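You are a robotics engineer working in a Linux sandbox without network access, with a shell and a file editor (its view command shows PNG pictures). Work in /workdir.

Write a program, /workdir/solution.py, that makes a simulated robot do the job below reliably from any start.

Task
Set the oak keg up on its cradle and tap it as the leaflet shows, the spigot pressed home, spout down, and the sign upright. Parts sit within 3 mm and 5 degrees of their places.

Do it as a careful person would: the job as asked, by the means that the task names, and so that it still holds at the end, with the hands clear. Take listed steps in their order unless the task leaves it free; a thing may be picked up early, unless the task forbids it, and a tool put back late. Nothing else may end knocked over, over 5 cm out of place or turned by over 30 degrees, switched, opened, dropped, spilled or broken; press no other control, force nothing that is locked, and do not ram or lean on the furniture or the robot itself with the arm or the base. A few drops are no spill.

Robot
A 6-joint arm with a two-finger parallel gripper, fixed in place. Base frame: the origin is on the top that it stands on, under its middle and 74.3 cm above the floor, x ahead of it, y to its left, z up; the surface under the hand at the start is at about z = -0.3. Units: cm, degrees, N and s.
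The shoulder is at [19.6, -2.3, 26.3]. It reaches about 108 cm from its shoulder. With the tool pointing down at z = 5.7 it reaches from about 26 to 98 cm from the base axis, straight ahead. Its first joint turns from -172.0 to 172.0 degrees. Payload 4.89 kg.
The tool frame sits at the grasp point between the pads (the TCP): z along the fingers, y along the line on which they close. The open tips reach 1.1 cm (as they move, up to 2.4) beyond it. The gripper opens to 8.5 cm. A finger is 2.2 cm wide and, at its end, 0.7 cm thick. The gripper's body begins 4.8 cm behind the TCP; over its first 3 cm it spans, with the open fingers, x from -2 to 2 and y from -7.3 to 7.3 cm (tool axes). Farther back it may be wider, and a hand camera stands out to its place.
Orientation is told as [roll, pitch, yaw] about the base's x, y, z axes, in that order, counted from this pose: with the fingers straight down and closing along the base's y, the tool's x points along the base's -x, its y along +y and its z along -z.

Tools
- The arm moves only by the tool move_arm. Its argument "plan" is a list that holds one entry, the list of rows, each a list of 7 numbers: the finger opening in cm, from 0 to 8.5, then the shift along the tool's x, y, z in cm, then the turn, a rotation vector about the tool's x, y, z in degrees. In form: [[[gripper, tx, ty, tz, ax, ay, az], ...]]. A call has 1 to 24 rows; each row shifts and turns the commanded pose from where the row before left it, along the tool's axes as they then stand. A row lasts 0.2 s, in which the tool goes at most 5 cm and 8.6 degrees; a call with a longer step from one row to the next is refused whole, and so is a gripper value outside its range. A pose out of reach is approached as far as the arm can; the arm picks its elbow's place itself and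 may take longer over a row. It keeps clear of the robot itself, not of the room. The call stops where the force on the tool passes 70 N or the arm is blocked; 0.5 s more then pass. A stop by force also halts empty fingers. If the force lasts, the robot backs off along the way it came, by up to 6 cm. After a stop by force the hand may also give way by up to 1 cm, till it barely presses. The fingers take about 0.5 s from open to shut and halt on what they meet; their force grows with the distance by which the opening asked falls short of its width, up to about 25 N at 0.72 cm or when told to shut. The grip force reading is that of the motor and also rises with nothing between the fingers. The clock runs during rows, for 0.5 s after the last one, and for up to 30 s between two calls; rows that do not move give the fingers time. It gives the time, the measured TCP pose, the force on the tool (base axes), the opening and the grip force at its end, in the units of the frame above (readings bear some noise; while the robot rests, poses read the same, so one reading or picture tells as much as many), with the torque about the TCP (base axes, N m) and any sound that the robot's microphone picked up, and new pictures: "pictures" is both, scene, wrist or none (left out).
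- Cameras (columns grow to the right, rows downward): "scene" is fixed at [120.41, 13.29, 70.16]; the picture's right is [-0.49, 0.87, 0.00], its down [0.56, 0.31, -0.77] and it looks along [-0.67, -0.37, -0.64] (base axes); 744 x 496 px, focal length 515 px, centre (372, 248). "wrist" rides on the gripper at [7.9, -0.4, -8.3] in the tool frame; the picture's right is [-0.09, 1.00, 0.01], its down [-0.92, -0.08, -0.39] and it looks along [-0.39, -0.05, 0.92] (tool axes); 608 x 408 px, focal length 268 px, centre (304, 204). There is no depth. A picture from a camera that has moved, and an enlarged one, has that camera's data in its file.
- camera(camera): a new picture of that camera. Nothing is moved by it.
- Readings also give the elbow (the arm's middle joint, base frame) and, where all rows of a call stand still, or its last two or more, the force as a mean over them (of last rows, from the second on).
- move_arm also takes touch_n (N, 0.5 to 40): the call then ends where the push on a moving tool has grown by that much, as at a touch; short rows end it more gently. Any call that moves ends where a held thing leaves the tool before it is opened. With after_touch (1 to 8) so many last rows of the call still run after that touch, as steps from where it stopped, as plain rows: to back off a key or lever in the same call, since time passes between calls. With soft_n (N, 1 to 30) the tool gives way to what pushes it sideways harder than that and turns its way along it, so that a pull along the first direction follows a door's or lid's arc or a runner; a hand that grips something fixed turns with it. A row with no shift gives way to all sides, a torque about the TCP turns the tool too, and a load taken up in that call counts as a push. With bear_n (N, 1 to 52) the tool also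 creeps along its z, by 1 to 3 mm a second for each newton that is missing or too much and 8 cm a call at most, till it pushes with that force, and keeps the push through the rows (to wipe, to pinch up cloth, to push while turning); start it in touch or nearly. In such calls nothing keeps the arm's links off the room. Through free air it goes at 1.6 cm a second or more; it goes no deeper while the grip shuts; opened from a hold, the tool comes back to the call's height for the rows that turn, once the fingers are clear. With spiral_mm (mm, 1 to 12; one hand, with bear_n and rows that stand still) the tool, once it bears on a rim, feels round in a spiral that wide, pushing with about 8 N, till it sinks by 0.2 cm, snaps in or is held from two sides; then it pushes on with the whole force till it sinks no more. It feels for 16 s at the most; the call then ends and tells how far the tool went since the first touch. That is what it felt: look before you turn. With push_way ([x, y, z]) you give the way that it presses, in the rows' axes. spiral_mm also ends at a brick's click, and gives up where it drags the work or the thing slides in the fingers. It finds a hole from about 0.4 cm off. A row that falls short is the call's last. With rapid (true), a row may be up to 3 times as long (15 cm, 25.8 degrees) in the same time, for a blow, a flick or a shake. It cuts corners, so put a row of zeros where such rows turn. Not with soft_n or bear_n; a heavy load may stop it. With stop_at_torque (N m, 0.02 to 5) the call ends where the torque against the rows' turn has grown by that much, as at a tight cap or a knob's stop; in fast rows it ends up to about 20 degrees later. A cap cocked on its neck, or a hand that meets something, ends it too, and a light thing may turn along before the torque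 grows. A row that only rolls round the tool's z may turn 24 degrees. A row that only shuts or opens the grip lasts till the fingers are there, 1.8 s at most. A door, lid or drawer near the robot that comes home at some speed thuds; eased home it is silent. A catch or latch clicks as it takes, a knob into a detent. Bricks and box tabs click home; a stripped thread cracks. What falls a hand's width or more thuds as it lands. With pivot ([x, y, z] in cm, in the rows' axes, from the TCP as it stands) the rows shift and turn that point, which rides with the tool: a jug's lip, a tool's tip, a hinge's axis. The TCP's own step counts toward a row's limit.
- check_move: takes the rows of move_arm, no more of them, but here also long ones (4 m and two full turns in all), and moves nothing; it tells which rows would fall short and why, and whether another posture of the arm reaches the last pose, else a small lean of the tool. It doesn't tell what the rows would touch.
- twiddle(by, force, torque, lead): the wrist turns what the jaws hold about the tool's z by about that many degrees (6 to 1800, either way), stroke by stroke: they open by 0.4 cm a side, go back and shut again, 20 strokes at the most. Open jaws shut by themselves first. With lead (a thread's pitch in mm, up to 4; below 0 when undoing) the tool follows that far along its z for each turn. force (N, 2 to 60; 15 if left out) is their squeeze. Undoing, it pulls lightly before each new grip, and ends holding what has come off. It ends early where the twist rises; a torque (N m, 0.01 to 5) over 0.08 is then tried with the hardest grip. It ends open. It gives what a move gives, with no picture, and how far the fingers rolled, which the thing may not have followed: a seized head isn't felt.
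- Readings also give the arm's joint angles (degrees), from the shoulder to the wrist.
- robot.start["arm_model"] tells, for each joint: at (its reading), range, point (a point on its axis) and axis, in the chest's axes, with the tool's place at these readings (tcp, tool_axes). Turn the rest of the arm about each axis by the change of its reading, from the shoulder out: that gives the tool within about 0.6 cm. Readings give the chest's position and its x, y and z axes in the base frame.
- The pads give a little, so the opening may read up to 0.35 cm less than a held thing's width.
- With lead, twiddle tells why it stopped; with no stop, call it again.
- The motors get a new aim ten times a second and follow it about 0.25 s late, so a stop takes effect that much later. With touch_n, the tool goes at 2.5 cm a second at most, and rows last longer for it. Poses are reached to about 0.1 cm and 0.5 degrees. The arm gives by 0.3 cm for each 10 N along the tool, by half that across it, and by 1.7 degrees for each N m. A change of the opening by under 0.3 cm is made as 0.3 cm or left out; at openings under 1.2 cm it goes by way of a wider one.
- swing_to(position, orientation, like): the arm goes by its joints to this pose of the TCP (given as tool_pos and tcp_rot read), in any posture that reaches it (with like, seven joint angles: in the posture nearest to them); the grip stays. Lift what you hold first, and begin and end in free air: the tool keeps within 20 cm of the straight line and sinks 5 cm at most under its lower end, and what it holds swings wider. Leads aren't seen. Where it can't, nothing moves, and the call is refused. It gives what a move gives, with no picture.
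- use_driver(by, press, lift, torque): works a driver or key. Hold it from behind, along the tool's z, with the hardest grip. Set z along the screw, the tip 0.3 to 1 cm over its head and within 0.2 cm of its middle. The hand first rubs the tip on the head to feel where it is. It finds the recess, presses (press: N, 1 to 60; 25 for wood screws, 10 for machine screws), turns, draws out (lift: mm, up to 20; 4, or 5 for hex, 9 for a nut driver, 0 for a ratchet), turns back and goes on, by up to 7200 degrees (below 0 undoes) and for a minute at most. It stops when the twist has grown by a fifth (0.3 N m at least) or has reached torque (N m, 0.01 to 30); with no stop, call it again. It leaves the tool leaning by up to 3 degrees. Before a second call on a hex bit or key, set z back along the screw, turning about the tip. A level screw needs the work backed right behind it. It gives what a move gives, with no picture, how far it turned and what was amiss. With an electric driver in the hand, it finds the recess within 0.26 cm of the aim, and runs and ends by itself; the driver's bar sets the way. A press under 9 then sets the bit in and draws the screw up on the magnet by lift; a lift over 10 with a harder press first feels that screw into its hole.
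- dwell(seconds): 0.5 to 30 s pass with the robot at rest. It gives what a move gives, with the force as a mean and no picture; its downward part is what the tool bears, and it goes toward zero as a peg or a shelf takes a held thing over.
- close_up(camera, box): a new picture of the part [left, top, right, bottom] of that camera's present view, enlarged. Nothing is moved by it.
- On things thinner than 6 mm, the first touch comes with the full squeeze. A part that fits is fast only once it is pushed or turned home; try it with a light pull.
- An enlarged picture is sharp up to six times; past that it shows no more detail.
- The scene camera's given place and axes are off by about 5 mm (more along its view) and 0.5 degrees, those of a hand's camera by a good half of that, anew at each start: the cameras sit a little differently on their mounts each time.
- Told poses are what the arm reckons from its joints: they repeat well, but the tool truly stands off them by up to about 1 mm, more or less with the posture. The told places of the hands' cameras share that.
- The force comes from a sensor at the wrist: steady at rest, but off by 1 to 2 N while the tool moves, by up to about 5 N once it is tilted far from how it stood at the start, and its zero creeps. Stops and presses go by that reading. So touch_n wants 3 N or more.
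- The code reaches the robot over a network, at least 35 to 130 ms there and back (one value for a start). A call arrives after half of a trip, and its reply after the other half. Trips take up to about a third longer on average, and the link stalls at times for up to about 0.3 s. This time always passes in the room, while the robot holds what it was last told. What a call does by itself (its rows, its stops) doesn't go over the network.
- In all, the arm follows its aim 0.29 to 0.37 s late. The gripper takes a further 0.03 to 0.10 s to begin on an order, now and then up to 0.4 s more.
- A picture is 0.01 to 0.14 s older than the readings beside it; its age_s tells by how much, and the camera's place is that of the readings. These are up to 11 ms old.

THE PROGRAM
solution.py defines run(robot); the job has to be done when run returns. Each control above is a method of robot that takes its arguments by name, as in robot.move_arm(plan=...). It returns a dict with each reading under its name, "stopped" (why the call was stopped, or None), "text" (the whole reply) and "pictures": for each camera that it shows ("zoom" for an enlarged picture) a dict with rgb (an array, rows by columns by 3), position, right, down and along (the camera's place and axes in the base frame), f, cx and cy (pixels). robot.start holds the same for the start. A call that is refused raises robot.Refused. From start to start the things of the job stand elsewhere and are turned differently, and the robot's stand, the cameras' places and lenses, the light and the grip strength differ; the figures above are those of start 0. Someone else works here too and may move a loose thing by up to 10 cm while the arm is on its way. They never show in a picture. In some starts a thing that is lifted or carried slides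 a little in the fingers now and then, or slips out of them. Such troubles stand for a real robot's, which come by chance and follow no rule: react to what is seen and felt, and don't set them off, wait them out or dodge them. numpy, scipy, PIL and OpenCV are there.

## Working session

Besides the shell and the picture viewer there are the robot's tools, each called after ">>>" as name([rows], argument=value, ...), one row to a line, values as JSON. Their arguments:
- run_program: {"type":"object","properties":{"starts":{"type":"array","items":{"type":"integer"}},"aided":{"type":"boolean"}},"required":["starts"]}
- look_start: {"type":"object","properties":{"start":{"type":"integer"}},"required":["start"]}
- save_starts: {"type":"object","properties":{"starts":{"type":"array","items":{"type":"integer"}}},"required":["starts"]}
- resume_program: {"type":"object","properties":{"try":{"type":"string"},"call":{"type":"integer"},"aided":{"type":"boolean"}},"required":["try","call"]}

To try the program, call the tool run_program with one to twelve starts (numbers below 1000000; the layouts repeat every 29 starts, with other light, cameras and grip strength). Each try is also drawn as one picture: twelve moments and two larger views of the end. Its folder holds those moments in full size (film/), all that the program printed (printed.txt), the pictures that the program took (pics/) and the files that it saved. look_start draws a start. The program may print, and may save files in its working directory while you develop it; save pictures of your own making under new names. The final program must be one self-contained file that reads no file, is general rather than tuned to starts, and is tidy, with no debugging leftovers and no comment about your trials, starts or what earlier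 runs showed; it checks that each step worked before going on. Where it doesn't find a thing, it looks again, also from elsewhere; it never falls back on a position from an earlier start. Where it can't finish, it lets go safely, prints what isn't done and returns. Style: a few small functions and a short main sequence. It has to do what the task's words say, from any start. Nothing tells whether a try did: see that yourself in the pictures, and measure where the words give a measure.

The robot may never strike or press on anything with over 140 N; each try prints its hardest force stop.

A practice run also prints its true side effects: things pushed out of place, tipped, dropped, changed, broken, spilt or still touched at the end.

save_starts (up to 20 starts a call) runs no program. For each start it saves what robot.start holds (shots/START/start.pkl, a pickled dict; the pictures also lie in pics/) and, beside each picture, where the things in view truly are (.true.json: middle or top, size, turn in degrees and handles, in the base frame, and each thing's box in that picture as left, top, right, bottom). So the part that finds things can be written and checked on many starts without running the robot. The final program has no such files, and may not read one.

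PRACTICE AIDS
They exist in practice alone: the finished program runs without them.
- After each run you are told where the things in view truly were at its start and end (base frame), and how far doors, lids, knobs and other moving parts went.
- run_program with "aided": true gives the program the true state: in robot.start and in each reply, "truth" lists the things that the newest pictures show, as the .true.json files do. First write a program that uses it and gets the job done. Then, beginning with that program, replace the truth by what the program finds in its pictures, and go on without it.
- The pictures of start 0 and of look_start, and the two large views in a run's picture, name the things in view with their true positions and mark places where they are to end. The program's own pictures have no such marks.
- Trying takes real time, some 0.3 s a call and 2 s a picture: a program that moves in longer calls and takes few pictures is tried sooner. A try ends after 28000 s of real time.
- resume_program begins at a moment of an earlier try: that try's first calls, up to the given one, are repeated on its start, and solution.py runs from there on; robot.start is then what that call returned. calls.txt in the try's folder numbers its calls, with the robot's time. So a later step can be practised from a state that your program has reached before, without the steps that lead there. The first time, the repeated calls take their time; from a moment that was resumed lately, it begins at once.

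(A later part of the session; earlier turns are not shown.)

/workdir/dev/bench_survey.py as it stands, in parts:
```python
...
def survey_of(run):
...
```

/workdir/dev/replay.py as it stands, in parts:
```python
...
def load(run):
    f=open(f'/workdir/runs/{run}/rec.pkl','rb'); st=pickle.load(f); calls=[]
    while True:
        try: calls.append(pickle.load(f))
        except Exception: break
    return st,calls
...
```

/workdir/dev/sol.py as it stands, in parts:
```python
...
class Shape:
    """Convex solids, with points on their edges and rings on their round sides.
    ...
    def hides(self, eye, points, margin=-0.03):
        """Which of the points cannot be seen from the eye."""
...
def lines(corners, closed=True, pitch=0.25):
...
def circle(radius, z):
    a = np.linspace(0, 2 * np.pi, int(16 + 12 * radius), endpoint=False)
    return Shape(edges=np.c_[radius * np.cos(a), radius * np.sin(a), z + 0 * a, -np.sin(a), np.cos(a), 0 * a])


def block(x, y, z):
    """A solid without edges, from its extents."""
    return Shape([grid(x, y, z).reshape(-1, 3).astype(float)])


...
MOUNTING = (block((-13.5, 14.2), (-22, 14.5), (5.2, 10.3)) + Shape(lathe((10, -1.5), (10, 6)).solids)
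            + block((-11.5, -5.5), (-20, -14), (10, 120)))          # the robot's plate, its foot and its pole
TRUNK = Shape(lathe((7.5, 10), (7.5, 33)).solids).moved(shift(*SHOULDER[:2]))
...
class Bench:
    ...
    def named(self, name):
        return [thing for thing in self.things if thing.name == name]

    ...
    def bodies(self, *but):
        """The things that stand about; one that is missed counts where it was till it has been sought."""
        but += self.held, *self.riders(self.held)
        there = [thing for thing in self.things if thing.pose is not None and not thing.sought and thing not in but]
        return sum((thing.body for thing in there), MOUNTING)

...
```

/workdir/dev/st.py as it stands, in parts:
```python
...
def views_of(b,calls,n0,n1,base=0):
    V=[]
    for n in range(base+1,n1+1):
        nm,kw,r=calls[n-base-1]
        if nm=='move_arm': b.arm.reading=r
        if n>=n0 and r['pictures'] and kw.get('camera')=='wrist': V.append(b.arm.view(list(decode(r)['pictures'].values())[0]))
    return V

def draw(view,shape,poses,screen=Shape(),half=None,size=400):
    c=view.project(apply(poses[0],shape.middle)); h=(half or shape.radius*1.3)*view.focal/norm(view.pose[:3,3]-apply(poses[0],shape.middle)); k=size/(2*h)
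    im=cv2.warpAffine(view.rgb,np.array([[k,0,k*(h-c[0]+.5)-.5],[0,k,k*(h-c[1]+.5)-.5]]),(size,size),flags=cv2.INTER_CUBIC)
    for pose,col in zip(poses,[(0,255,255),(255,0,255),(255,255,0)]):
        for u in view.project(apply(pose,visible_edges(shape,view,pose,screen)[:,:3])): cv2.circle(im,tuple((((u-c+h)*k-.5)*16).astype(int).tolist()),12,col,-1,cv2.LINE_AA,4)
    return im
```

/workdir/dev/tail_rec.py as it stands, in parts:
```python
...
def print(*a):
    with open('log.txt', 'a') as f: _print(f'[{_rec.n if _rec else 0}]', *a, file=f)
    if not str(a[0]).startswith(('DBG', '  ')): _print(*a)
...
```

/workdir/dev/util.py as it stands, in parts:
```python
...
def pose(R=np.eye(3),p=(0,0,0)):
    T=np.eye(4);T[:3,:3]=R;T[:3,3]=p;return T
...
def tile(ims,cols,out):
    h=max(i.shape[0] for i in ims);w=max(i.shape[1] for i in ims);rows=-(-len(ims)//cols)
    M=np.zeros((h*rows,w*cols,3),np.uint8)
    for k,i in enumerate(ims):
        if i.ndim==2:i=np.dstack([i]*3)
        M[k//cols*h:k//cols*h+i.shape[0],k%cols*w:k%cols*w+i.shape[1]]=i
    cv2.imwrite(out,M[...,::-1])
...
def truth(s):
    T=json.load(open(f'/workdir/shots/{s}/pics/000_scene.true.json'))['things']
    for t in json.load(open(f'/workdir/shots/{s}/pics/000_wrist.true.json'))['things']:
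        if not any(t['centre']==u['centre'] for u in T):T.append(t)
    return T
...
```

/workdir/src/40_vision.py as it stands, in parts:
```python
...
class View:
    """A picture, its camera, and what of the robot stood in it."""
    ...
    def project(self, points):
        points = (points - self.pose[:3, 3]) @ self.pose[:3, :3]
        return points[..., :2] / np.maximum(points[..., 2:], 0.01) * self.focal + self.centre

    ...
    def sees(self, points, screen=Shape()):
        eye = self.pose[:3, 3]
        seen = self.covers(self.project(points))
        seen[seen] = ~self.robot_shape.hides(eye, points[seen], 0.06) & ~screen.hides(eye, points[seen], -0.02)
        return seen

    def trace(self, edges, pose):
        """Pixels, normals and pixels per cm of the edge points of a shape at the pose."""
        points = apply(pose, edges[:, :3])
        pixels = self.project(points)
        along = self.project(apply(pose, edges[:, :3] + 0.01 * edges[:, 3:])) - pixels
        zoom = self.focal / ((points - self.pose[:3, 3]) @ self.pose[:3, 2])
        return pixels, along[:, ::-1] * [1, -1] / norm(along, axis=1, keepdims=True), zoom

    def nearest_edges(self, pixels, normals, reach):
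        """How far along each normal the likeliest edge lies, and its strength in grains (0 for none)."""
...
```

View /workdir/tmp/a.png

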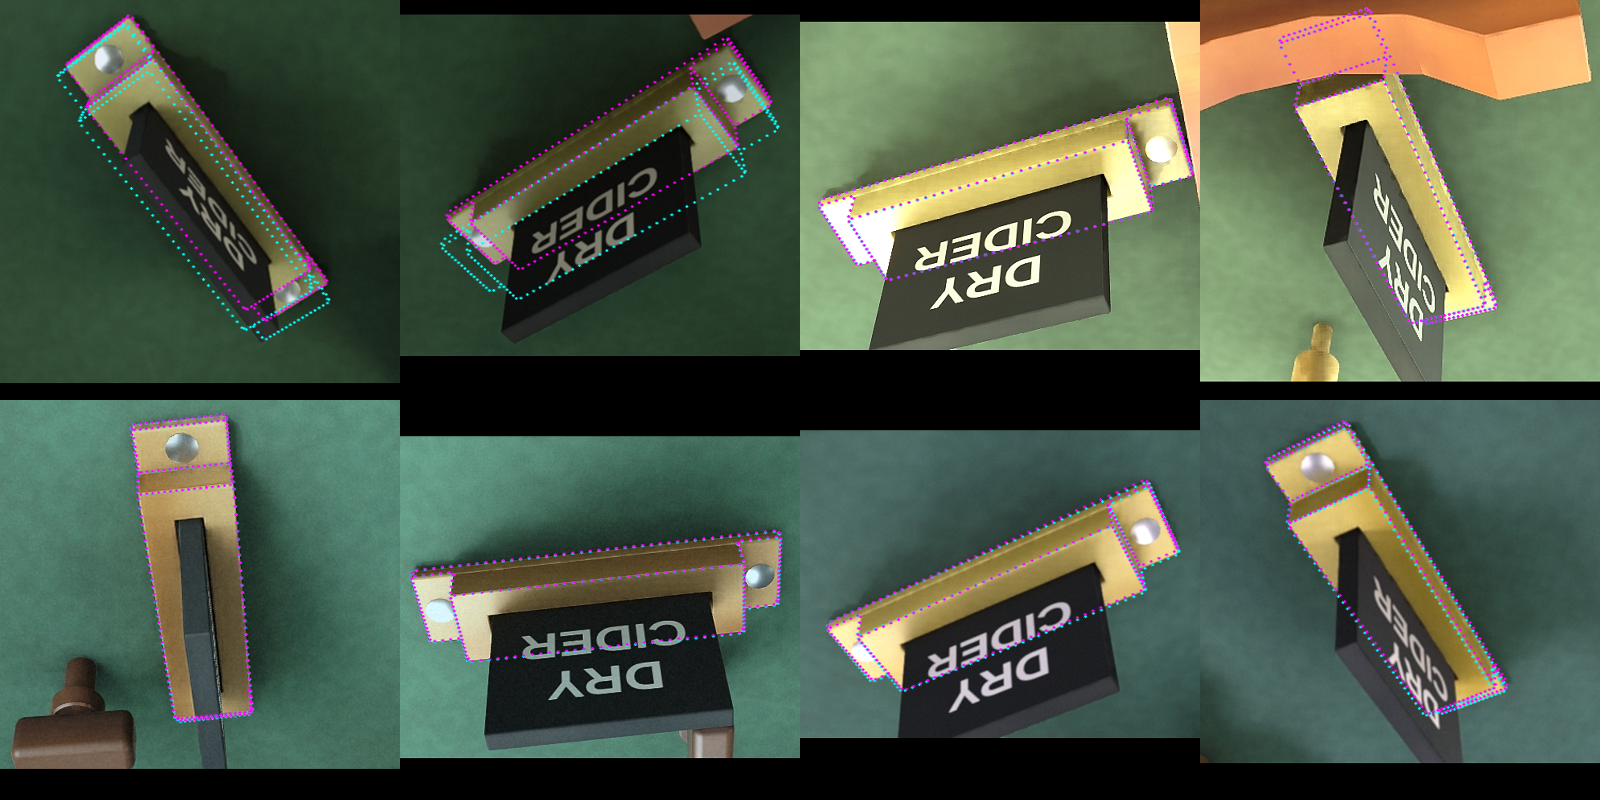

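```bash
cd /workdir && grep -h "found sign\|tumbled sign" runs/035_start{5,17,11}/log.txt; grep -h "found peg\|tumbled peg" runs/034_start13/log.txt runs/030_start18/log.txt; grep -h "found handle\|tumbled handle" runs/035_start6/log.txt; cat > tmp/q3.py <<'E'
from bench_survey import *
from util import tile
ims=[]
for run,nm in (('034_start13','peg'),('030_start18','peg'),('035_start6','handle'),('035_start11','sign')):
    b,V,calls,log=survey_of(run); n=int(re.findall(r'\[(\d+)\] DBG found '+nm,log)[0])
    t=b.named(nm)[0]
    print([u['centre'] for u in truth(int(run.split('start')[1])) if nm in u['name']],t.middle,b.level)
    vs=[v for v in views_of(b,calls,n-7,n) if v.focal>800][-2:]
    for v in vs: ims.append(draw(v,t.shape,[t.pose],b.bodies(t),half=4,size=400))
tile(ims,4,'/workdir/tmp/a.png')
E
./P tmp/q3.py
```

```text
[157] DBG found sign [1] 0.51 [ 42.05 -38.16   2.45] 2.2
[157] DBG tumbled sign 0.91 [ 42.04 -38.     2.21] 0.3
[157] DBG found sign [1] 0.69 [ 34.69 -90.74   2.33] 0.5
[157] DBG tumbled sign 0.88 [ 34.81 -90.75   2.65] 0.1
[151] DBG found sign [1] 0.75 [ 35.62 -89.22   3.03] 1.9
[151] DBG tumbled sign 0.63 [ 35.58 -89.22   3.48] 4.7
[153] DBG found peg [1] 0.68 [ 12.76 -24.4    0.87] 0.6
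[153] DBG tumbled peg 0.69 [ 12.75 -24.39   0.88] 0.7
[152] DBG found peg [1] 0.6 [ 16.73 -19.77   1.47] 0.4
[152] DBG tumbled peg 0.61 [ 16.73 -19.77   1.44] 0.4
[165] DBG found handle [1] 0.39 [ 42.88 -53.64   2.29] 13.7
[165] DBG tumbled handle 0.88 [ 44.33 -53.51   1.91] 0.0
[[12.8, -24.4, 0.9]] [ 12.756 -24.396   0.874] -0.7396408339686028
[[16.8, -19.7, 1.5]] [ 16.735 -19.773   1.468] -0.21355927912161432
[[44.3, -53.5, 2.0]] [ 44.333 -53.514   1.906] -0.4602088873949832
[[35.7, -89.1, 3.1]] [ 35.624 -89.219   3.032] 0.05025413901406006
```

View /workdir/tmp/a.png

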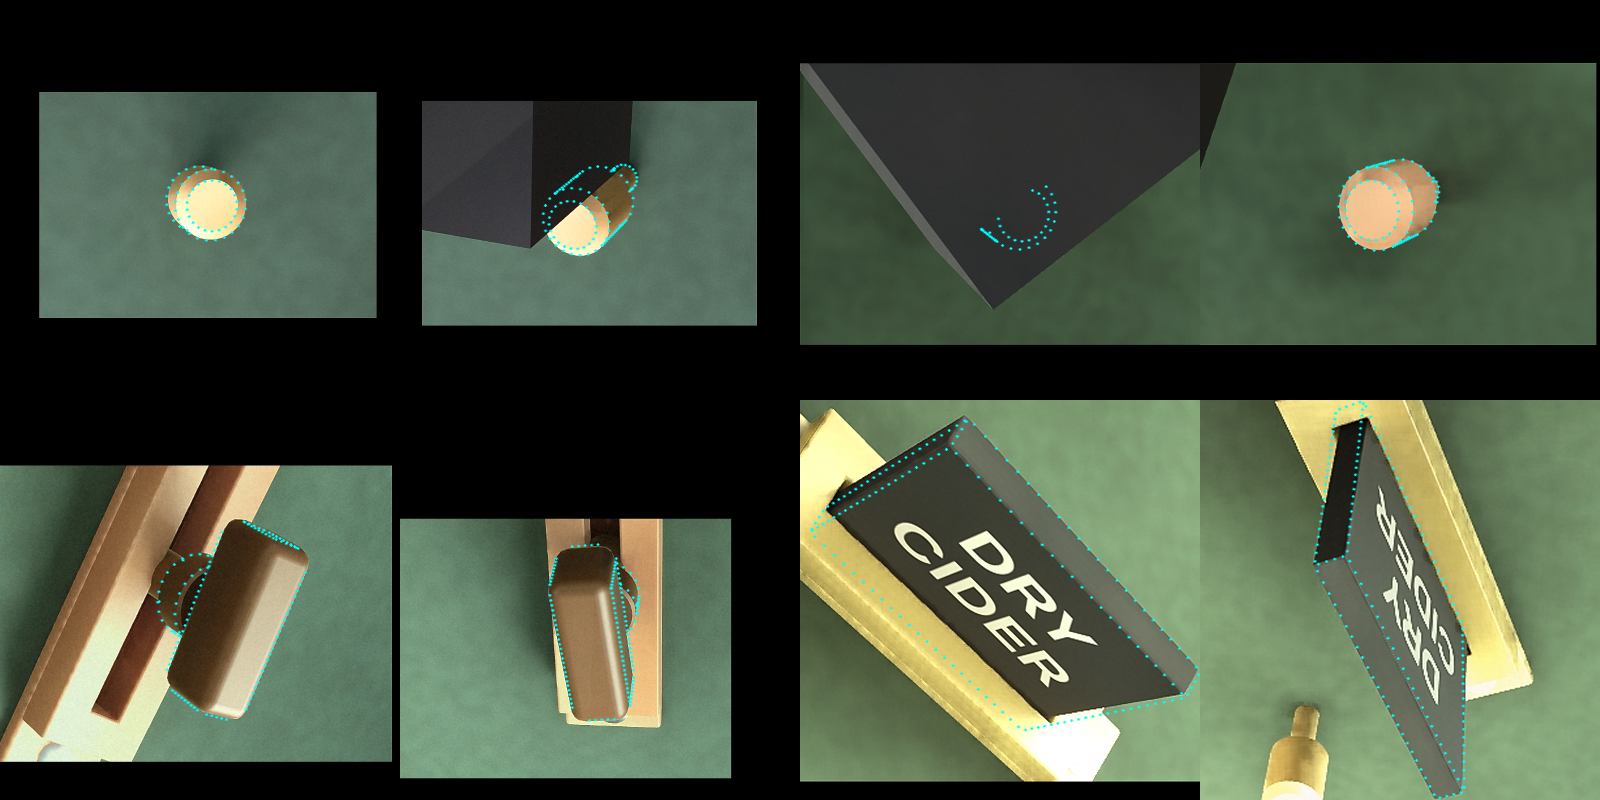

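```bash
cd /workdir && cat src/30_arm_model.py src/50_arm.py; cat > tmp/q4.py <<'E'
from util import truth
import numpy as np
for s in range(20):
    T=truth(s); g=lambda n:[u['centre'] for u in T if n in u['name']]
    if not g('rail'): continue
    lv=min(c[2] for c in g('rail'))-1.92
    print(s,[(n,round(g(n)[0][2]-lv,1), round(float(np.linalg.norm(np.subtract(g(n)[0],g('wooden spigot')[0])[:2]))) if g('wooden spigot') else None) for n in('handle','peg','bung','dish') if g(n)])
E
./P tmp/q4.py
```

```text
# ---------------------------------------------------------------- the robot's build

DOWN = turn(y=180)                                  # the tool at roll, pitch and yaw 0
SHOULDER = np.array([6.0, 0.0, 26.3])               # where the first two axes cross
UPPER_ARM, FOREARM, WRIST_SIDE, WRIST_LENGTH, HAND_LENGTH = 42.5, 39.2, 13.4, 10.0, 24.18
HAND_CAMERA = (7.9, 0, -8.3)
JOINT_LIMITS = np.array([[-165, 165], [-90, 108], [7, 158.8], [-44, 268], [15, 155], [-171, 171]])
EXITS = [(0, 0, 0), (0, 0, 5), (0, 0, 10), (0, 0, 17), (0, 0, 26), (8, 0, 8), (-8, 0, 8), (14, 0, 20), (-14, 0, 20),
         (12, 0, 2), (0, -10, 0), (0, 10, 0)]       # straight moves with which a swing may begin: outward, aside, up


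def tip_reach(opening):
    """How far the finger tips stand out beyond the TCP."""
    return np.sqrt(5.75 ** 2 - (opening / 2 - 0.57) ** 2) - 3.3


@lru_cache(maxsize=None)
def hand_shape(opening):
    """The gripper and its camera in the tool frame; the two pads come first."""
    half, tip = opening / 2, tip_reach(opening)

    def link(width, *corners):
        return Shape([np.array([(x, y, z) for y, z in corners for x in (-width, width)])])

    pad = block((-1.1, 1.1), (half, half + 0.75), (tip - 3.75, tip))
    finger = (block((-0.75, 0.75), (half + 0.7, half + 1.4), (tip - 3.8, tip - 0.5))
              + block((-1.4, 1.4), (half + 0.1, half + 1.5), (tip - 5.2, tip - 3.75))
              + link(1.9, (half + 0.15, tip - 4.4), (half + 1.4, tip - 4.9), (2.0, -8.2), (0.7, -7.6))
              + link(0.8, (half + 1.4, tip - 3.8), (half + 3.2, tip - 4.4), (5.9 + 0.35 * half, tip - 8.8),
                     (5.6 + 0.25 * half, tip - 10.2), (3.0, -9.0)))
    body = (link(1.8, (-1.8, -4.8), (1.8, -4.8), (4.2, -8), (-4.2, -8), (4, -10), (-4, -10))
            + Shape(lathe((3.9, -20), (3.9, -10)).solids)
            + block((-5.5, -3), (-1.8, 1.8), (-12.1, -8.2))
            + block((3.5, 10.3), (-2.3, 2.3), (-12.4, -7.9)))
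    return pad + pad.moved(turn(z=180)) + finger + finger.moved(turn(z=180)) + body


MOUNTING = (block((-13.5, 14.2), (-22, 14.5), (5.2, 10.3)) + Shape(lathe((10, -1.5), (10, 6)).solids)
            + block((-11.5, -5.5), (-20, -14), (10, 120)))          # the robot's plate, its foot and its pole
TRUNK = Shape(lathe((7.5, 10), (7.5, 33)).solids).moved(shift(*SHOULDER[:2]))


def tool_at(joints):
    swing, upper, elbow, bend, side, roll = joints
    wrist = turn(z=swing) @ turn(y=upper) @ shift(z=UPPER_ARM) @ turn(y=elbow) @ shift(0, WRIST_SIDE, FOREARM)
    return (shift(*SHOULDER) @ wrist @ turn(y=-bend) @ shift(WRIST_LENGTH) @ turn(x=90 - side) @ DOWN
            @ turn(z=roll) @ shift(z=HAND_LENGTH))


def joints_for(tool, posture=1):
    """The joint angles, elbow up, for a tool pose; in posture -1 the wrist is turned over."""
    wrist = tool[:3, 3] - HAND_LENGTH * tool[:3, 2] - SHOULDER
    out = np.hypot(*wrist[:2])
    if out < WRIST_SIDE + 1:
        return np.zeros(6)
    swing = heading(wrist) - np.degrees(np.arcsin(WRIST_SIDE / out))
    axes = turn(z=-swing) @ tool @ DOWN
    pitch = np.arctan2(axes[0, 2], axes[2, 2]) + np.pi * (posture < 0)
    side, roll = posture * np.arccos(np.clip(-axes[1, 2], -1, 1)), np.arctan2(-posture * axes[1, 0], posture * axes[1, 1])
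    x, z = np.sqrt(out ** 2 - WRIST_SIDE ** 2) - WRIST_LENGTH * np.cos(pitch), wrist[2] + WRIST_LENGTH * np.sin(pitch)
    elbow = np.arccos(np.clip((x * x + z * z - UPPER_ARM ** 2 - FOREARM ** 2) / (2 * UPPER_ARM * FOREARM), -1, 1))
    upper = np.arctan2(x, z) - np.arctan2(FOREARM * np.sin(elbow), UPPER_ARM + FOREARM * np.cos(elbow))
    return np.array([swing, *np.degrees([upper, elbow, upper + elbow - pitch, side, roll])])


def leeway(joints):
    """How far each joint keeps from its limits; below 0 for a pose out of reach."""
    joints = np.r_[joints[:4], abs(joints[4]), joints[5]]
    return np.minimum(joints - JOINT_LIMITS[:, 0], JOINT_LIMITS[:, 1] - joints)


def link_points(joints):
    """Points along the middle of the upper arm, of the forearm and of the wrist."""
    shoulder = shift(*SHOULDER) @ turn(z=joints[0]) @ turn(y=joints[1])
    elbow = shoulder @ shift(z=UPPER_ARM) @ turn(y=joints[2])
    wrist = elbow @ shift(z=FOREARM) @ turn(y=-joints[3])
    bends = [(0, y, 0) for y in (0, 4, 8)] + [(x, WRIST_SIDE, 0) for x in (-1.5, 2, 6)]
    return (apply(shoulder, np.linspace([0, 13.8, 0], [0, 13.8, UPPER_ARM], 12)),
            apply(elbow, np.linspace([0, 0.7, 0], [0, 0.7, FOREARM], 12)),
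            np.r_[apply(wrist, bends), apply(tool_at(joints), [(0, 0, z) for z in (-26, -22)])])


def arm_shape(joints):
    """The arm's links, roughly."""
    cube = grid(*[(-4.5, 4.5)] * 3).reshape(-1, 1, 3)
    return sum((Shape([(points + cube).reshape(-1, 3)]) for points in link_points(joints)), TRUNK)


def clearance(joints, opening, obstacles, load=None, most=3.0):
    """How far the robot, and the points of a load in its tool frame, keep from the obstacles; below 0 out of reach."""
    tool = tool_at(joints)
    hand = apply(tool, hand_shape(round(opening, 1)).skin)
    points = hand if load is None else np.r_[hand, apply(tool, load)]
    upper_arm, forearm, wrist = link_points(joints)

    def apart(a, b):
        return norm(a[:, None] - b, axis=2).min()

    return min(obstacles.gap(points, most), obstacles.gap(np.r_[forearm, wrist], most + 5) - 5,
               MOUNTING.gap(upper_arm, most + 6) - 6, TRUNK.gap(points, most), TRUNK.gap(wrist, most + 5) - 5,
               apart(upper_arm, points[::20]) - 8, apart(upper_arm, wrist) - 10,
               2.5 * (apart(forearm, points[::20]) - 4.5), 2 + 0.6 * np.delete(leeway(joints), 4).min())


def straight(a, b, step=3.0, turn_step=6.0):
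    """Poses along the straight way from a to b, without a."""
    way = offset(a, b)
    count = int(max(norm(way[:3]) / step, norm(way[3:]) / turn_step)) + 1
    return [a @ nudge(way * i / count) for i in range(1, count + 1)]


def swung(first, last):
    """Joint angles that turn evenly from the first to the last, starting and ending gently."""
    coarse = [tool_at(joints) for joints in np.linspace(first, last, 9)]
    steps = np.array([offset(p, q) for p, q in zip(coarse, coarse[1:])])
    count = int(8 * max(norm(steps[:, :3], axis=1).max() / 4.2, norm(steps[:, 3:], axis=1).max() / 7.5)) + 1
    shares = np.cumsum([0.33, 0.67] + [1] * max(count - 2, 0) + [0.67, 0.33])
    return [first + (last - first) * share / shares[-1] for share in shares]


def routes(first, last, room):
    """Ways from the first joint angles to the last, first those on which room(joints) stays most ample."""
    ends = [(tool_at(joints)[:3, 3], max(room(joints), least) - 0.1) for joints, least in ((first, -1), (last, -0.1))]

    def clear(way):
        return all(room(joints) >= min(ample, *(need + 0.15 * norm(tool_at(joints)[:3, 3] - end) for end, need in ends))
                   for joints in way)

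    def exits(joints):
        pose = tool_at(joints)
        outward = turn(z=heading(pose[:3, 3] - SHOULDER))
        ways = [(up + 1.5 * np.hypot(out, aside), straight(pose, shift(*apply(outward, [out, aside, up])) @ pose))
                for out, aside, up in EXITS]
        ways = [(cost, [joints_for(one, np.sign(joints[4])) for one in poses]) for cost, poses in ways]
        return [(cost, way) for cost, way in ways if clear(way)]

    for ample in 2.5, 1.2, 0.5:
        pairs = sorted(itertools.product(exits(first), exits(last)), key=lambda pair: pair[0][0] + pair[1][0])
        for detour in [None] + list(itertools.product((15, -10), (100, 70), (0, -90, 90))):
            for (_, out), (_, back) in pairs[::len(pairs) // 5 + 1 if detour else 1]:
                middle = (out[-1] + back[-1]) / 2
                by = [np.r_[middle[0], detour[:2], middle[3:5], detour[2]]] if detour else []
                swing = [joints for a, b in itertools.pairwise([out[-1], *by, back[-1]]) for joints in swung(a, b)]
                if clear(swing[::5]) and clear(swing):
                    yield out + out[-1:] + swing + back[-1:] + back[::-1] + [last]


# ---------------------------------------------------------------- the robot

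class Arm:
    """The robot's controls, in poses of the base frame."""

    def __init__(self, robot):
        self.robot, self.reading = robot, robot.start
        self.aim, self.opening, self.heard = self.tool, 8.5, ''
        self.first = {name: View(picture, np.eye(4), Shape()) for name, picture in robot.start['pictures'].items()}
        self.mounts = {name: np.eye(4) for name in self.first}          # how the cameras sit off their told poses
        self.lens = inv(self.tool) @ self.first['wrist'].told

    @property
    def tool(self):
        roll, pitch, yaw = self.reading['tcp_rot']
        return shift(*self.reading['tool_pos']) @ turn(z=yaw) @ turn(y=pitch) @ turn(x=roll) @ DOWN

    @property
    def joints(self):
        return joints_for(self.aim, 1 if self.reading['joint angles'][5] > 0 else -1)

    @property
    def width(self):
        return float(np.clip(self.reading['width'], 0, 8.5))

    @property
    def force(self):
        return np.array(self.reading.get('mean force', self.reading['wrist_force']))

    def follow(self, poses, **options):
        """Go through the poses; tell why the robot stopped, if it did."""
        for first in range(0, len(poses), 24):
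            way = [self.aim] + poses[first:first + 24]
            self.reading = self.robot.move_arm(plan=self.plan(way), **options)
            self.heard += str(self.reading.get('heard', ''))
            self.aim = way[-1]
            if self.reading['stopped']:
                passed = [pose for a, b in zip(way, way[1:]) for pose in [a] + straight(a, b, 0.04, 0.3)]
                self.aim = min(passed, key=lambda pose: norm((pose - self.tool) * [5, 5, 5, 1]))
            miss = offset(self.aim, self.tool)
            if 'bear_n' in options or norm(self.force) < 7 and (norm(miss[:3]) > 0.35 or norm(miss[3:]) > 1.5):
                self.aim = self.tool
            elif norm(self.force) < 7 and norm((way[0] - way[-1])[:3, 3]) > 3:
                self.aim = self.aim @ nudge(0.3 * miss)
            if self.reading['stopped']:
                break
        return self.reading['stopped']

    def plan(self, way):
        return [[[float(self.opening), *offset(a, b).tolist()] for a, b in zip(way, way[1:])]]

    def slide_to(self, pose, step=3.0, **options):
        return self.follow(straight(self.aim, pose, step), **options)

    def settle_at(self, pose):
        """Come as near to a pose close by as the arm's smallest steps allow."""
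        for _ in range(3):
            miss = (offset(self.tool, pose).reshape(2, 3) @ self.tool[:3, :3].T)
            miss *= np.abs(miss) > [[0.065], [0.3]]
            if miss.any():
                self.follow([self.aim @ nudge(0.7 * (miss @ self.tool[:3, :3]).ravel())])

    def feel(self, *steps):
        """Make small steps, rest, and tell the force."""
        poses = [shift(*way) @ self.aim for way in np.cumsum([np.zeros(3), *steps], axis=0)]
        self.follow(poses[1:] + poses[-1:] * 6)
        return self.force

    def set_opening(self, opening):
        self.opening = float(np.clip(opening, 0, 8.5))
        self.follow([self.aim])

    def allows(self, poses):
        """Whether the robot would go through the poses without meeting itself."""
        way = [self.aim] + poses[::-1][::len(poses) // 24 + 1][::-1]
        return 'would fall short' not in self.robot.check_move(plan=self.plan(way))

    def view(self, picture, camera='wrist'):
        hand = hand_shape(round(self.width, 1)).moved(self.tool)
        return View(picture, self.mounts[camera], hand if camera == 'wrist' else hand + arm_shape(self.joints))

    def look(self, points=None, camera='wrist'):
        """A view, enlarged round the points where there are any."""
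        if points is not None:
            whole = self.first[camera]
            pose = (self.tool @ self.lens if camera == 'wrist' else whole.told) @ self.mounts[camera]
            pixels = np.clip(whole.project(apply(whole.told @ inv(pose), points)), 0, whole.size)
            half = whole.size * np.clip(0.6 * ((np.ptp(pixels, axis=0) + 10) / whole.size).max(), 1 / 12, 1 / 2)
            middle = np.clip((pixels.min(0) + pixels.max(0)) / 2, half, whole.size - half)
            if half[0] < 0.45 * whole.size[0]:
                box = np.r_[middle - half, middle + half].round().astype(int).tolist()
                return self.view(self.robot.close_up(camera=camera, box=box)['pictures']['zoom'], camera)
        return self.view(self.robot.camera(camera=camera)['pictures'][camera], camera)


0 [('handle', 1.9, 20), ('peg', 1.6, 53), ('bung', 2.7, 24), ('dish', 1.1, 58)]
1 [('handle', 2.0, 21), ('peg', 1.6, 28), ('bung', 1.2, 62), ('dish', 1.1, 54)]
2 [('handle', 1.9, 14), ('peg', 1.6, 27), ('bung', 1.2, 38), ('dish', 1.1, 57)]
3 [('handle', 1.9, 24), ('peg', 1.6, 10), ('bung', 1.2, 65), ('dish', 1.1, 50)]
4 [('handle', 2.7, 22), ('peg', 1.6, 14), ('bung', 1.3, 67), ('dish', 1.2, 53)]
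5 [('handle', 2.0, 19), ('peg', 1.7, 6), ('bung', 1.3, 44), ('dish', 1.2, 36)]
6 [('handle', 2.4, 22), ('peg', 1.6, 13), ('bung', 1.2, 63), ('dish', 1.1, 65)]
7 [('handle', 1.9, 9), ('peg', 1.6, 27), ('bung', 1.2, 29), ('dish', 1.1, 53)]
8 [('handle', 1.9, 11), ('peg', 1.6, 29), ('dish', 1.1, 31)]
9 [('handle', 1.9, 27), ('peg', 1.6, 31), ('bung', 1.2, 61), ('dish', 1.1, 39)]
10 [('handle', 1.9, 6), ('peg', 1.6, 17), ('bung', 1.2, 58), ('dish', 1.1, 43)]
11 [('handle', 1.9, 13), ('peg', 1.6, 28), ('bung', 1.2, 53), ('dish', 1.1, 54)]
12 [('handle', 1.9, 25), ('peg', 1.6, 16), ('bung', 1.2, 54), ('dish', 1.1, 56)]
13 [('handle', 2.0, 29), ('peg', 1.7, 32), ('bung', 1.3, 49), ('dish', 1.2, 63)]
14 [('handle', 1.9, 9), ('peg', 1.6, 6), ('bung', 1.2, 30), ('dish', 1.1, 66)]
15 [('handle', 2.0, 16), ('peg', 1.6, 12), ('bung', 1.2, 48), ('dish', 1.1, 61)]
16 [('handle', 2.0, 20), ('peg', 1.6, 10), ('bung', 1.2, 68), ('dish', 1.1, 59)]
17 [('handle', 1.9, 31), ('peg', 1.6, 17), ('bung', 1.2, 37), ('dish', 1.1, 52)]
18 [('handle', 2.0, 35), ('peg', 1.6, 32), ('bung', 1.2, 41), ('dish', 1.1, 64)]
19 [('handle', 2.0, 25), ('peg', 1.6, 29), ('bung', 1.3, 43), ('dish', 1.2, 58)]
```

```bash
cd /workdir && cat > tmp/q3.py <<'E'
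from bench_survey import *
from util import tile
ims=[]
for run,nm in (('034_start13','peg'),('030_start18','peg')):
    b,V,calls,log=survey_of(run); n=int(re.findall(r'\[(\d+)\] DBG found '+nm,log)[0])
    t=b.named(nm)[0]
    for v in [v for v in views_of(b,calls,n-7,n) if v.focal>800][-2:]: print(v.pose[:3,3],t.middle)
    for k in range(n-7,n):
        if calls[k][0]=='move_arm': print(calls[k][2]['joint angles'] if 'joint angles' in calls[k][2] else calls[k][2].keys())
    im=calls[0][2]; 
    s,_=load(run); p=s['pictures']['scene']; v=View(p,b.arm.mounts['scene'],Shape())
    c=v.project(np.array([5,-10,8.])).astype(int); im=cv2.resize(p['rgb'][max(c[1]-90,0):c[1]+90,max(c[0]-110,0):c[0]+110],None,fx=3.5,fy=3.5,interpolation=cv2.INTER_CUBIC)
    o=np.array([max(c[0]-110,0),max(c[1]-90,0)])
    for sh,col in((MOUNTING,(0,255,255)),(TRUNK,(255,0,255))):
        for u in v.project(sh.corners): cv2.circle(im,tuple(((u-o)*3.5).astype(int).tolist()),2,col,-1)
    ims.append(im)
tile(ims,2,'/workdir/tmp/a.png')
E
./P tmp/q3.py
```

```text
[  9.623 -24.496  21.604] [ 12.756 -24.396   0.874]
[ 18.912 -17.51   19.544] [ 12.756 -24.396   0.874]
[-59.4, 11.9, 0.0, 122.5, 126.3, 98.2, -11.1]
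[-99.8, 0.5, 0.0, 141.0, 123.8, 93.2, -39.3]
[-80.4, -4.6, 0.0, 151.6, 143.9, 108.0, 10.1]
[ 10.33  -22.156  22.407] [ 16.735 -19.773   1.468]
[ 21.555 -14.774  22.286] [ 16.735 -19.773   1.468]
[-93.1, -7.1, 0.0, 146.5, 121.4, 90.8, -62.8]
[-64.4, -5.6, 0.0, 151.2, 147.1, 107.8, -4.9]
```

View /workdir/tmp/a.png

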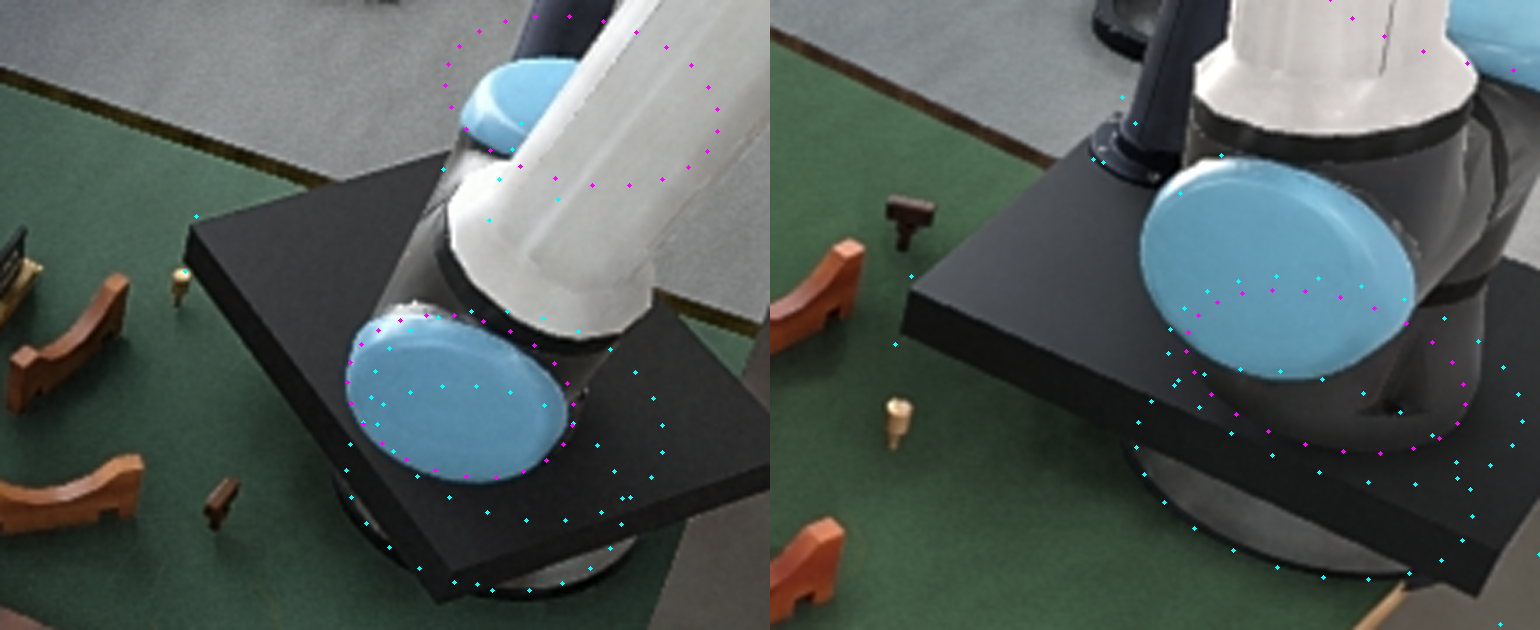

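```bash
cd /workdir && cat > tmp/q5.py <<'E'
from bench_survey import *
from util import tile
ims=[]
def box(x,y,z): return sum((lines([a,c],False,0.4) for a,c in itertools.combinations(block(x,y,z).corners,2) if (a!=c).sum()==1),block(x,y,z))
B=box((-13.5,14.2),(-22,14.5),(5.2,10.3))
for run in ('034_start13','030_start18'):
    b,V,calls,log=survey_of(run)
    vs=[v for v in views_of(b,calls,1,170) if v.sees(np.array([[14.,-22,10]]))[0]]
    vs=sorted(vs,key=lambda v:norm(v.pose[:3,3]-[14,-22,10])/v.focal)[:4]
    for v in vs:
        print(v.pose[:3,3],v.focal)
        S=Shape(B.solids,B.edges); S.middle=np.array([14.,-22,9]); ims.append(draw(v,S,[np.eye(4)],half=5))
tile(ims,4,'/workdir/tmp/a.png')
E
./P tmp/q5.py
```

```text
[ 18.912 -17.51   19.544] 1890.0
[  4.859 -15.223  41.772] 488.7
[  4.859 -15.223  41.772] 315.0
[ 21.399 -38.267  41.714] 315.0
[ 10.33  -22.156  22.407] 1596.8
[ 23.648 -19.424  24.765] 960.9
[  4.661 -26.151  28.446] 631.3
[ 21.609 -22.743  43.434] 493.6
```

View /workdir/tmp/a.png

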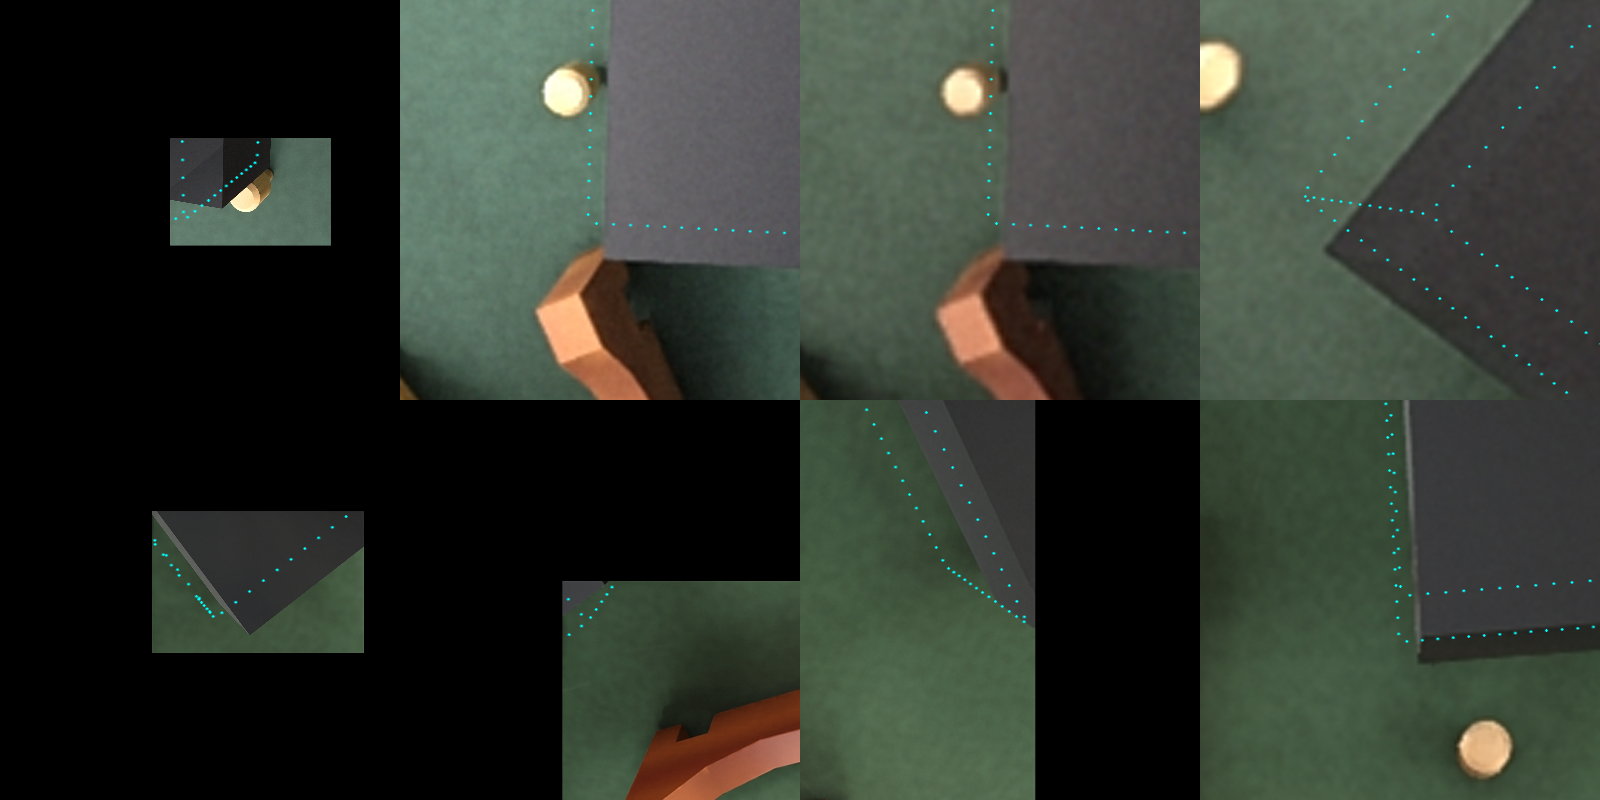

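```bash
cd /workdir && cat > tmp/q6.py <<'E'
from bench_survey import *
from util import tile
def box(p):
    c=block(p[0:2],p[2:4],p[4:6]); E=[]
    for a,d in itertools.combinations(c.corners,2):
        if (a!=d).sum()==1:
            n=6 if a[2]!=d[2] else 60
            E+=[np.r_[a+(d-a)*(i+.5)/n,(d-a)/norm(d-a)] for i in range(n)]
    return Shape(c.solids,E)
ims=[]
for run in ('034_start13','030_start18','035_start4','030_start7'):
    b,V,calls,log=survey_of(run)
    vs=views_of(b,calls,1,170); p=np.array([-13.5,15.1,-21.5,14.5,6.7,10.2])
    for reach in (1.2,1,.7,.5,.3,.2,.2):
        B=box(p); Bs=[box(p+1e-3*e) for e in np.eye(6)]; A=[];r=[]
        for v in vs:
            m=v.sees(B.edges[:,:3])&~B.hides(v.pose[:3,3],B.edges[:,:3])&~TRUNK.hides(v.pose[:3,3],B.edges[:,:3])
            if m.sum()<3: continue
            px,nr,zoom=v.trace(B.edges[m],np.eye(4)); d,s=v.nearest_edges(px,nr,np.maximum(reach*zoom,1.5))
            J=np.array([((v.project(c.edges[m,:3])-px)*nr).sum(1)*1e3 for c in Bs]).T
            ok=s>4; A.append((J/zoom[:,None])[ok]); r.append((d/zoom)[ok])
        A=np.concatenate(A); r=np.concatenate(r)
        p=p+least_squares(lambda x:np.r_[A@x-r,x*.1],np.zeros(6),loss='cauchy',f_scale=reach/4).x
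    print(run,p,(np.abs(A)>.3).sum(0))
    pole=np.array([-8.5,-17,12.])
    S=Shape(edges=np.r_[box(np.array([-11.5,-5.5,-20,-14,10,30.])).edges,box(p).edges]); S.middle=pole
    for v in sorted([v for v in vs if v.sees(pole[None],TRUNK)[0]],key=lambda v:norm(v.pose[:3,3]-pole)/v.focal)[:2]: ims.append(draw(v,S,[np.eye(4)],half=10)); print(v.pose[:3,3])
tile(ims,4,'/workdir/tmp/a.png')
E
./P tmp/q6.py
```

```text
034_start13 [-13.5    15.082 -21.586  13.525   6.915  10.245] [  0 335 114   7  56 100]
[  4.859 -15.223  41.772]
030_start18 [-13.6    15.067 -21.598  14.5     6.758  10.092] [  7 255 239   0  26  77]
[ -0.091 -19.575  43.334]
[ -0.091 -19.575  43.334]
035_start4 [-11.943  15.094 -21.671  12.941   6.71   10.06 ] [ 16 372 139  17 174 254]
[  6.347 -11.478  42.383]
[  6.347 -11.478  42.383]
030_start7 [-11.874  15.075 -21.605  12.859   6.771  10.144] [ 66 323 473  28 254 276]
[  2.49  -45.022  42.289]
[ 51.524 -23.642  42.243]
```

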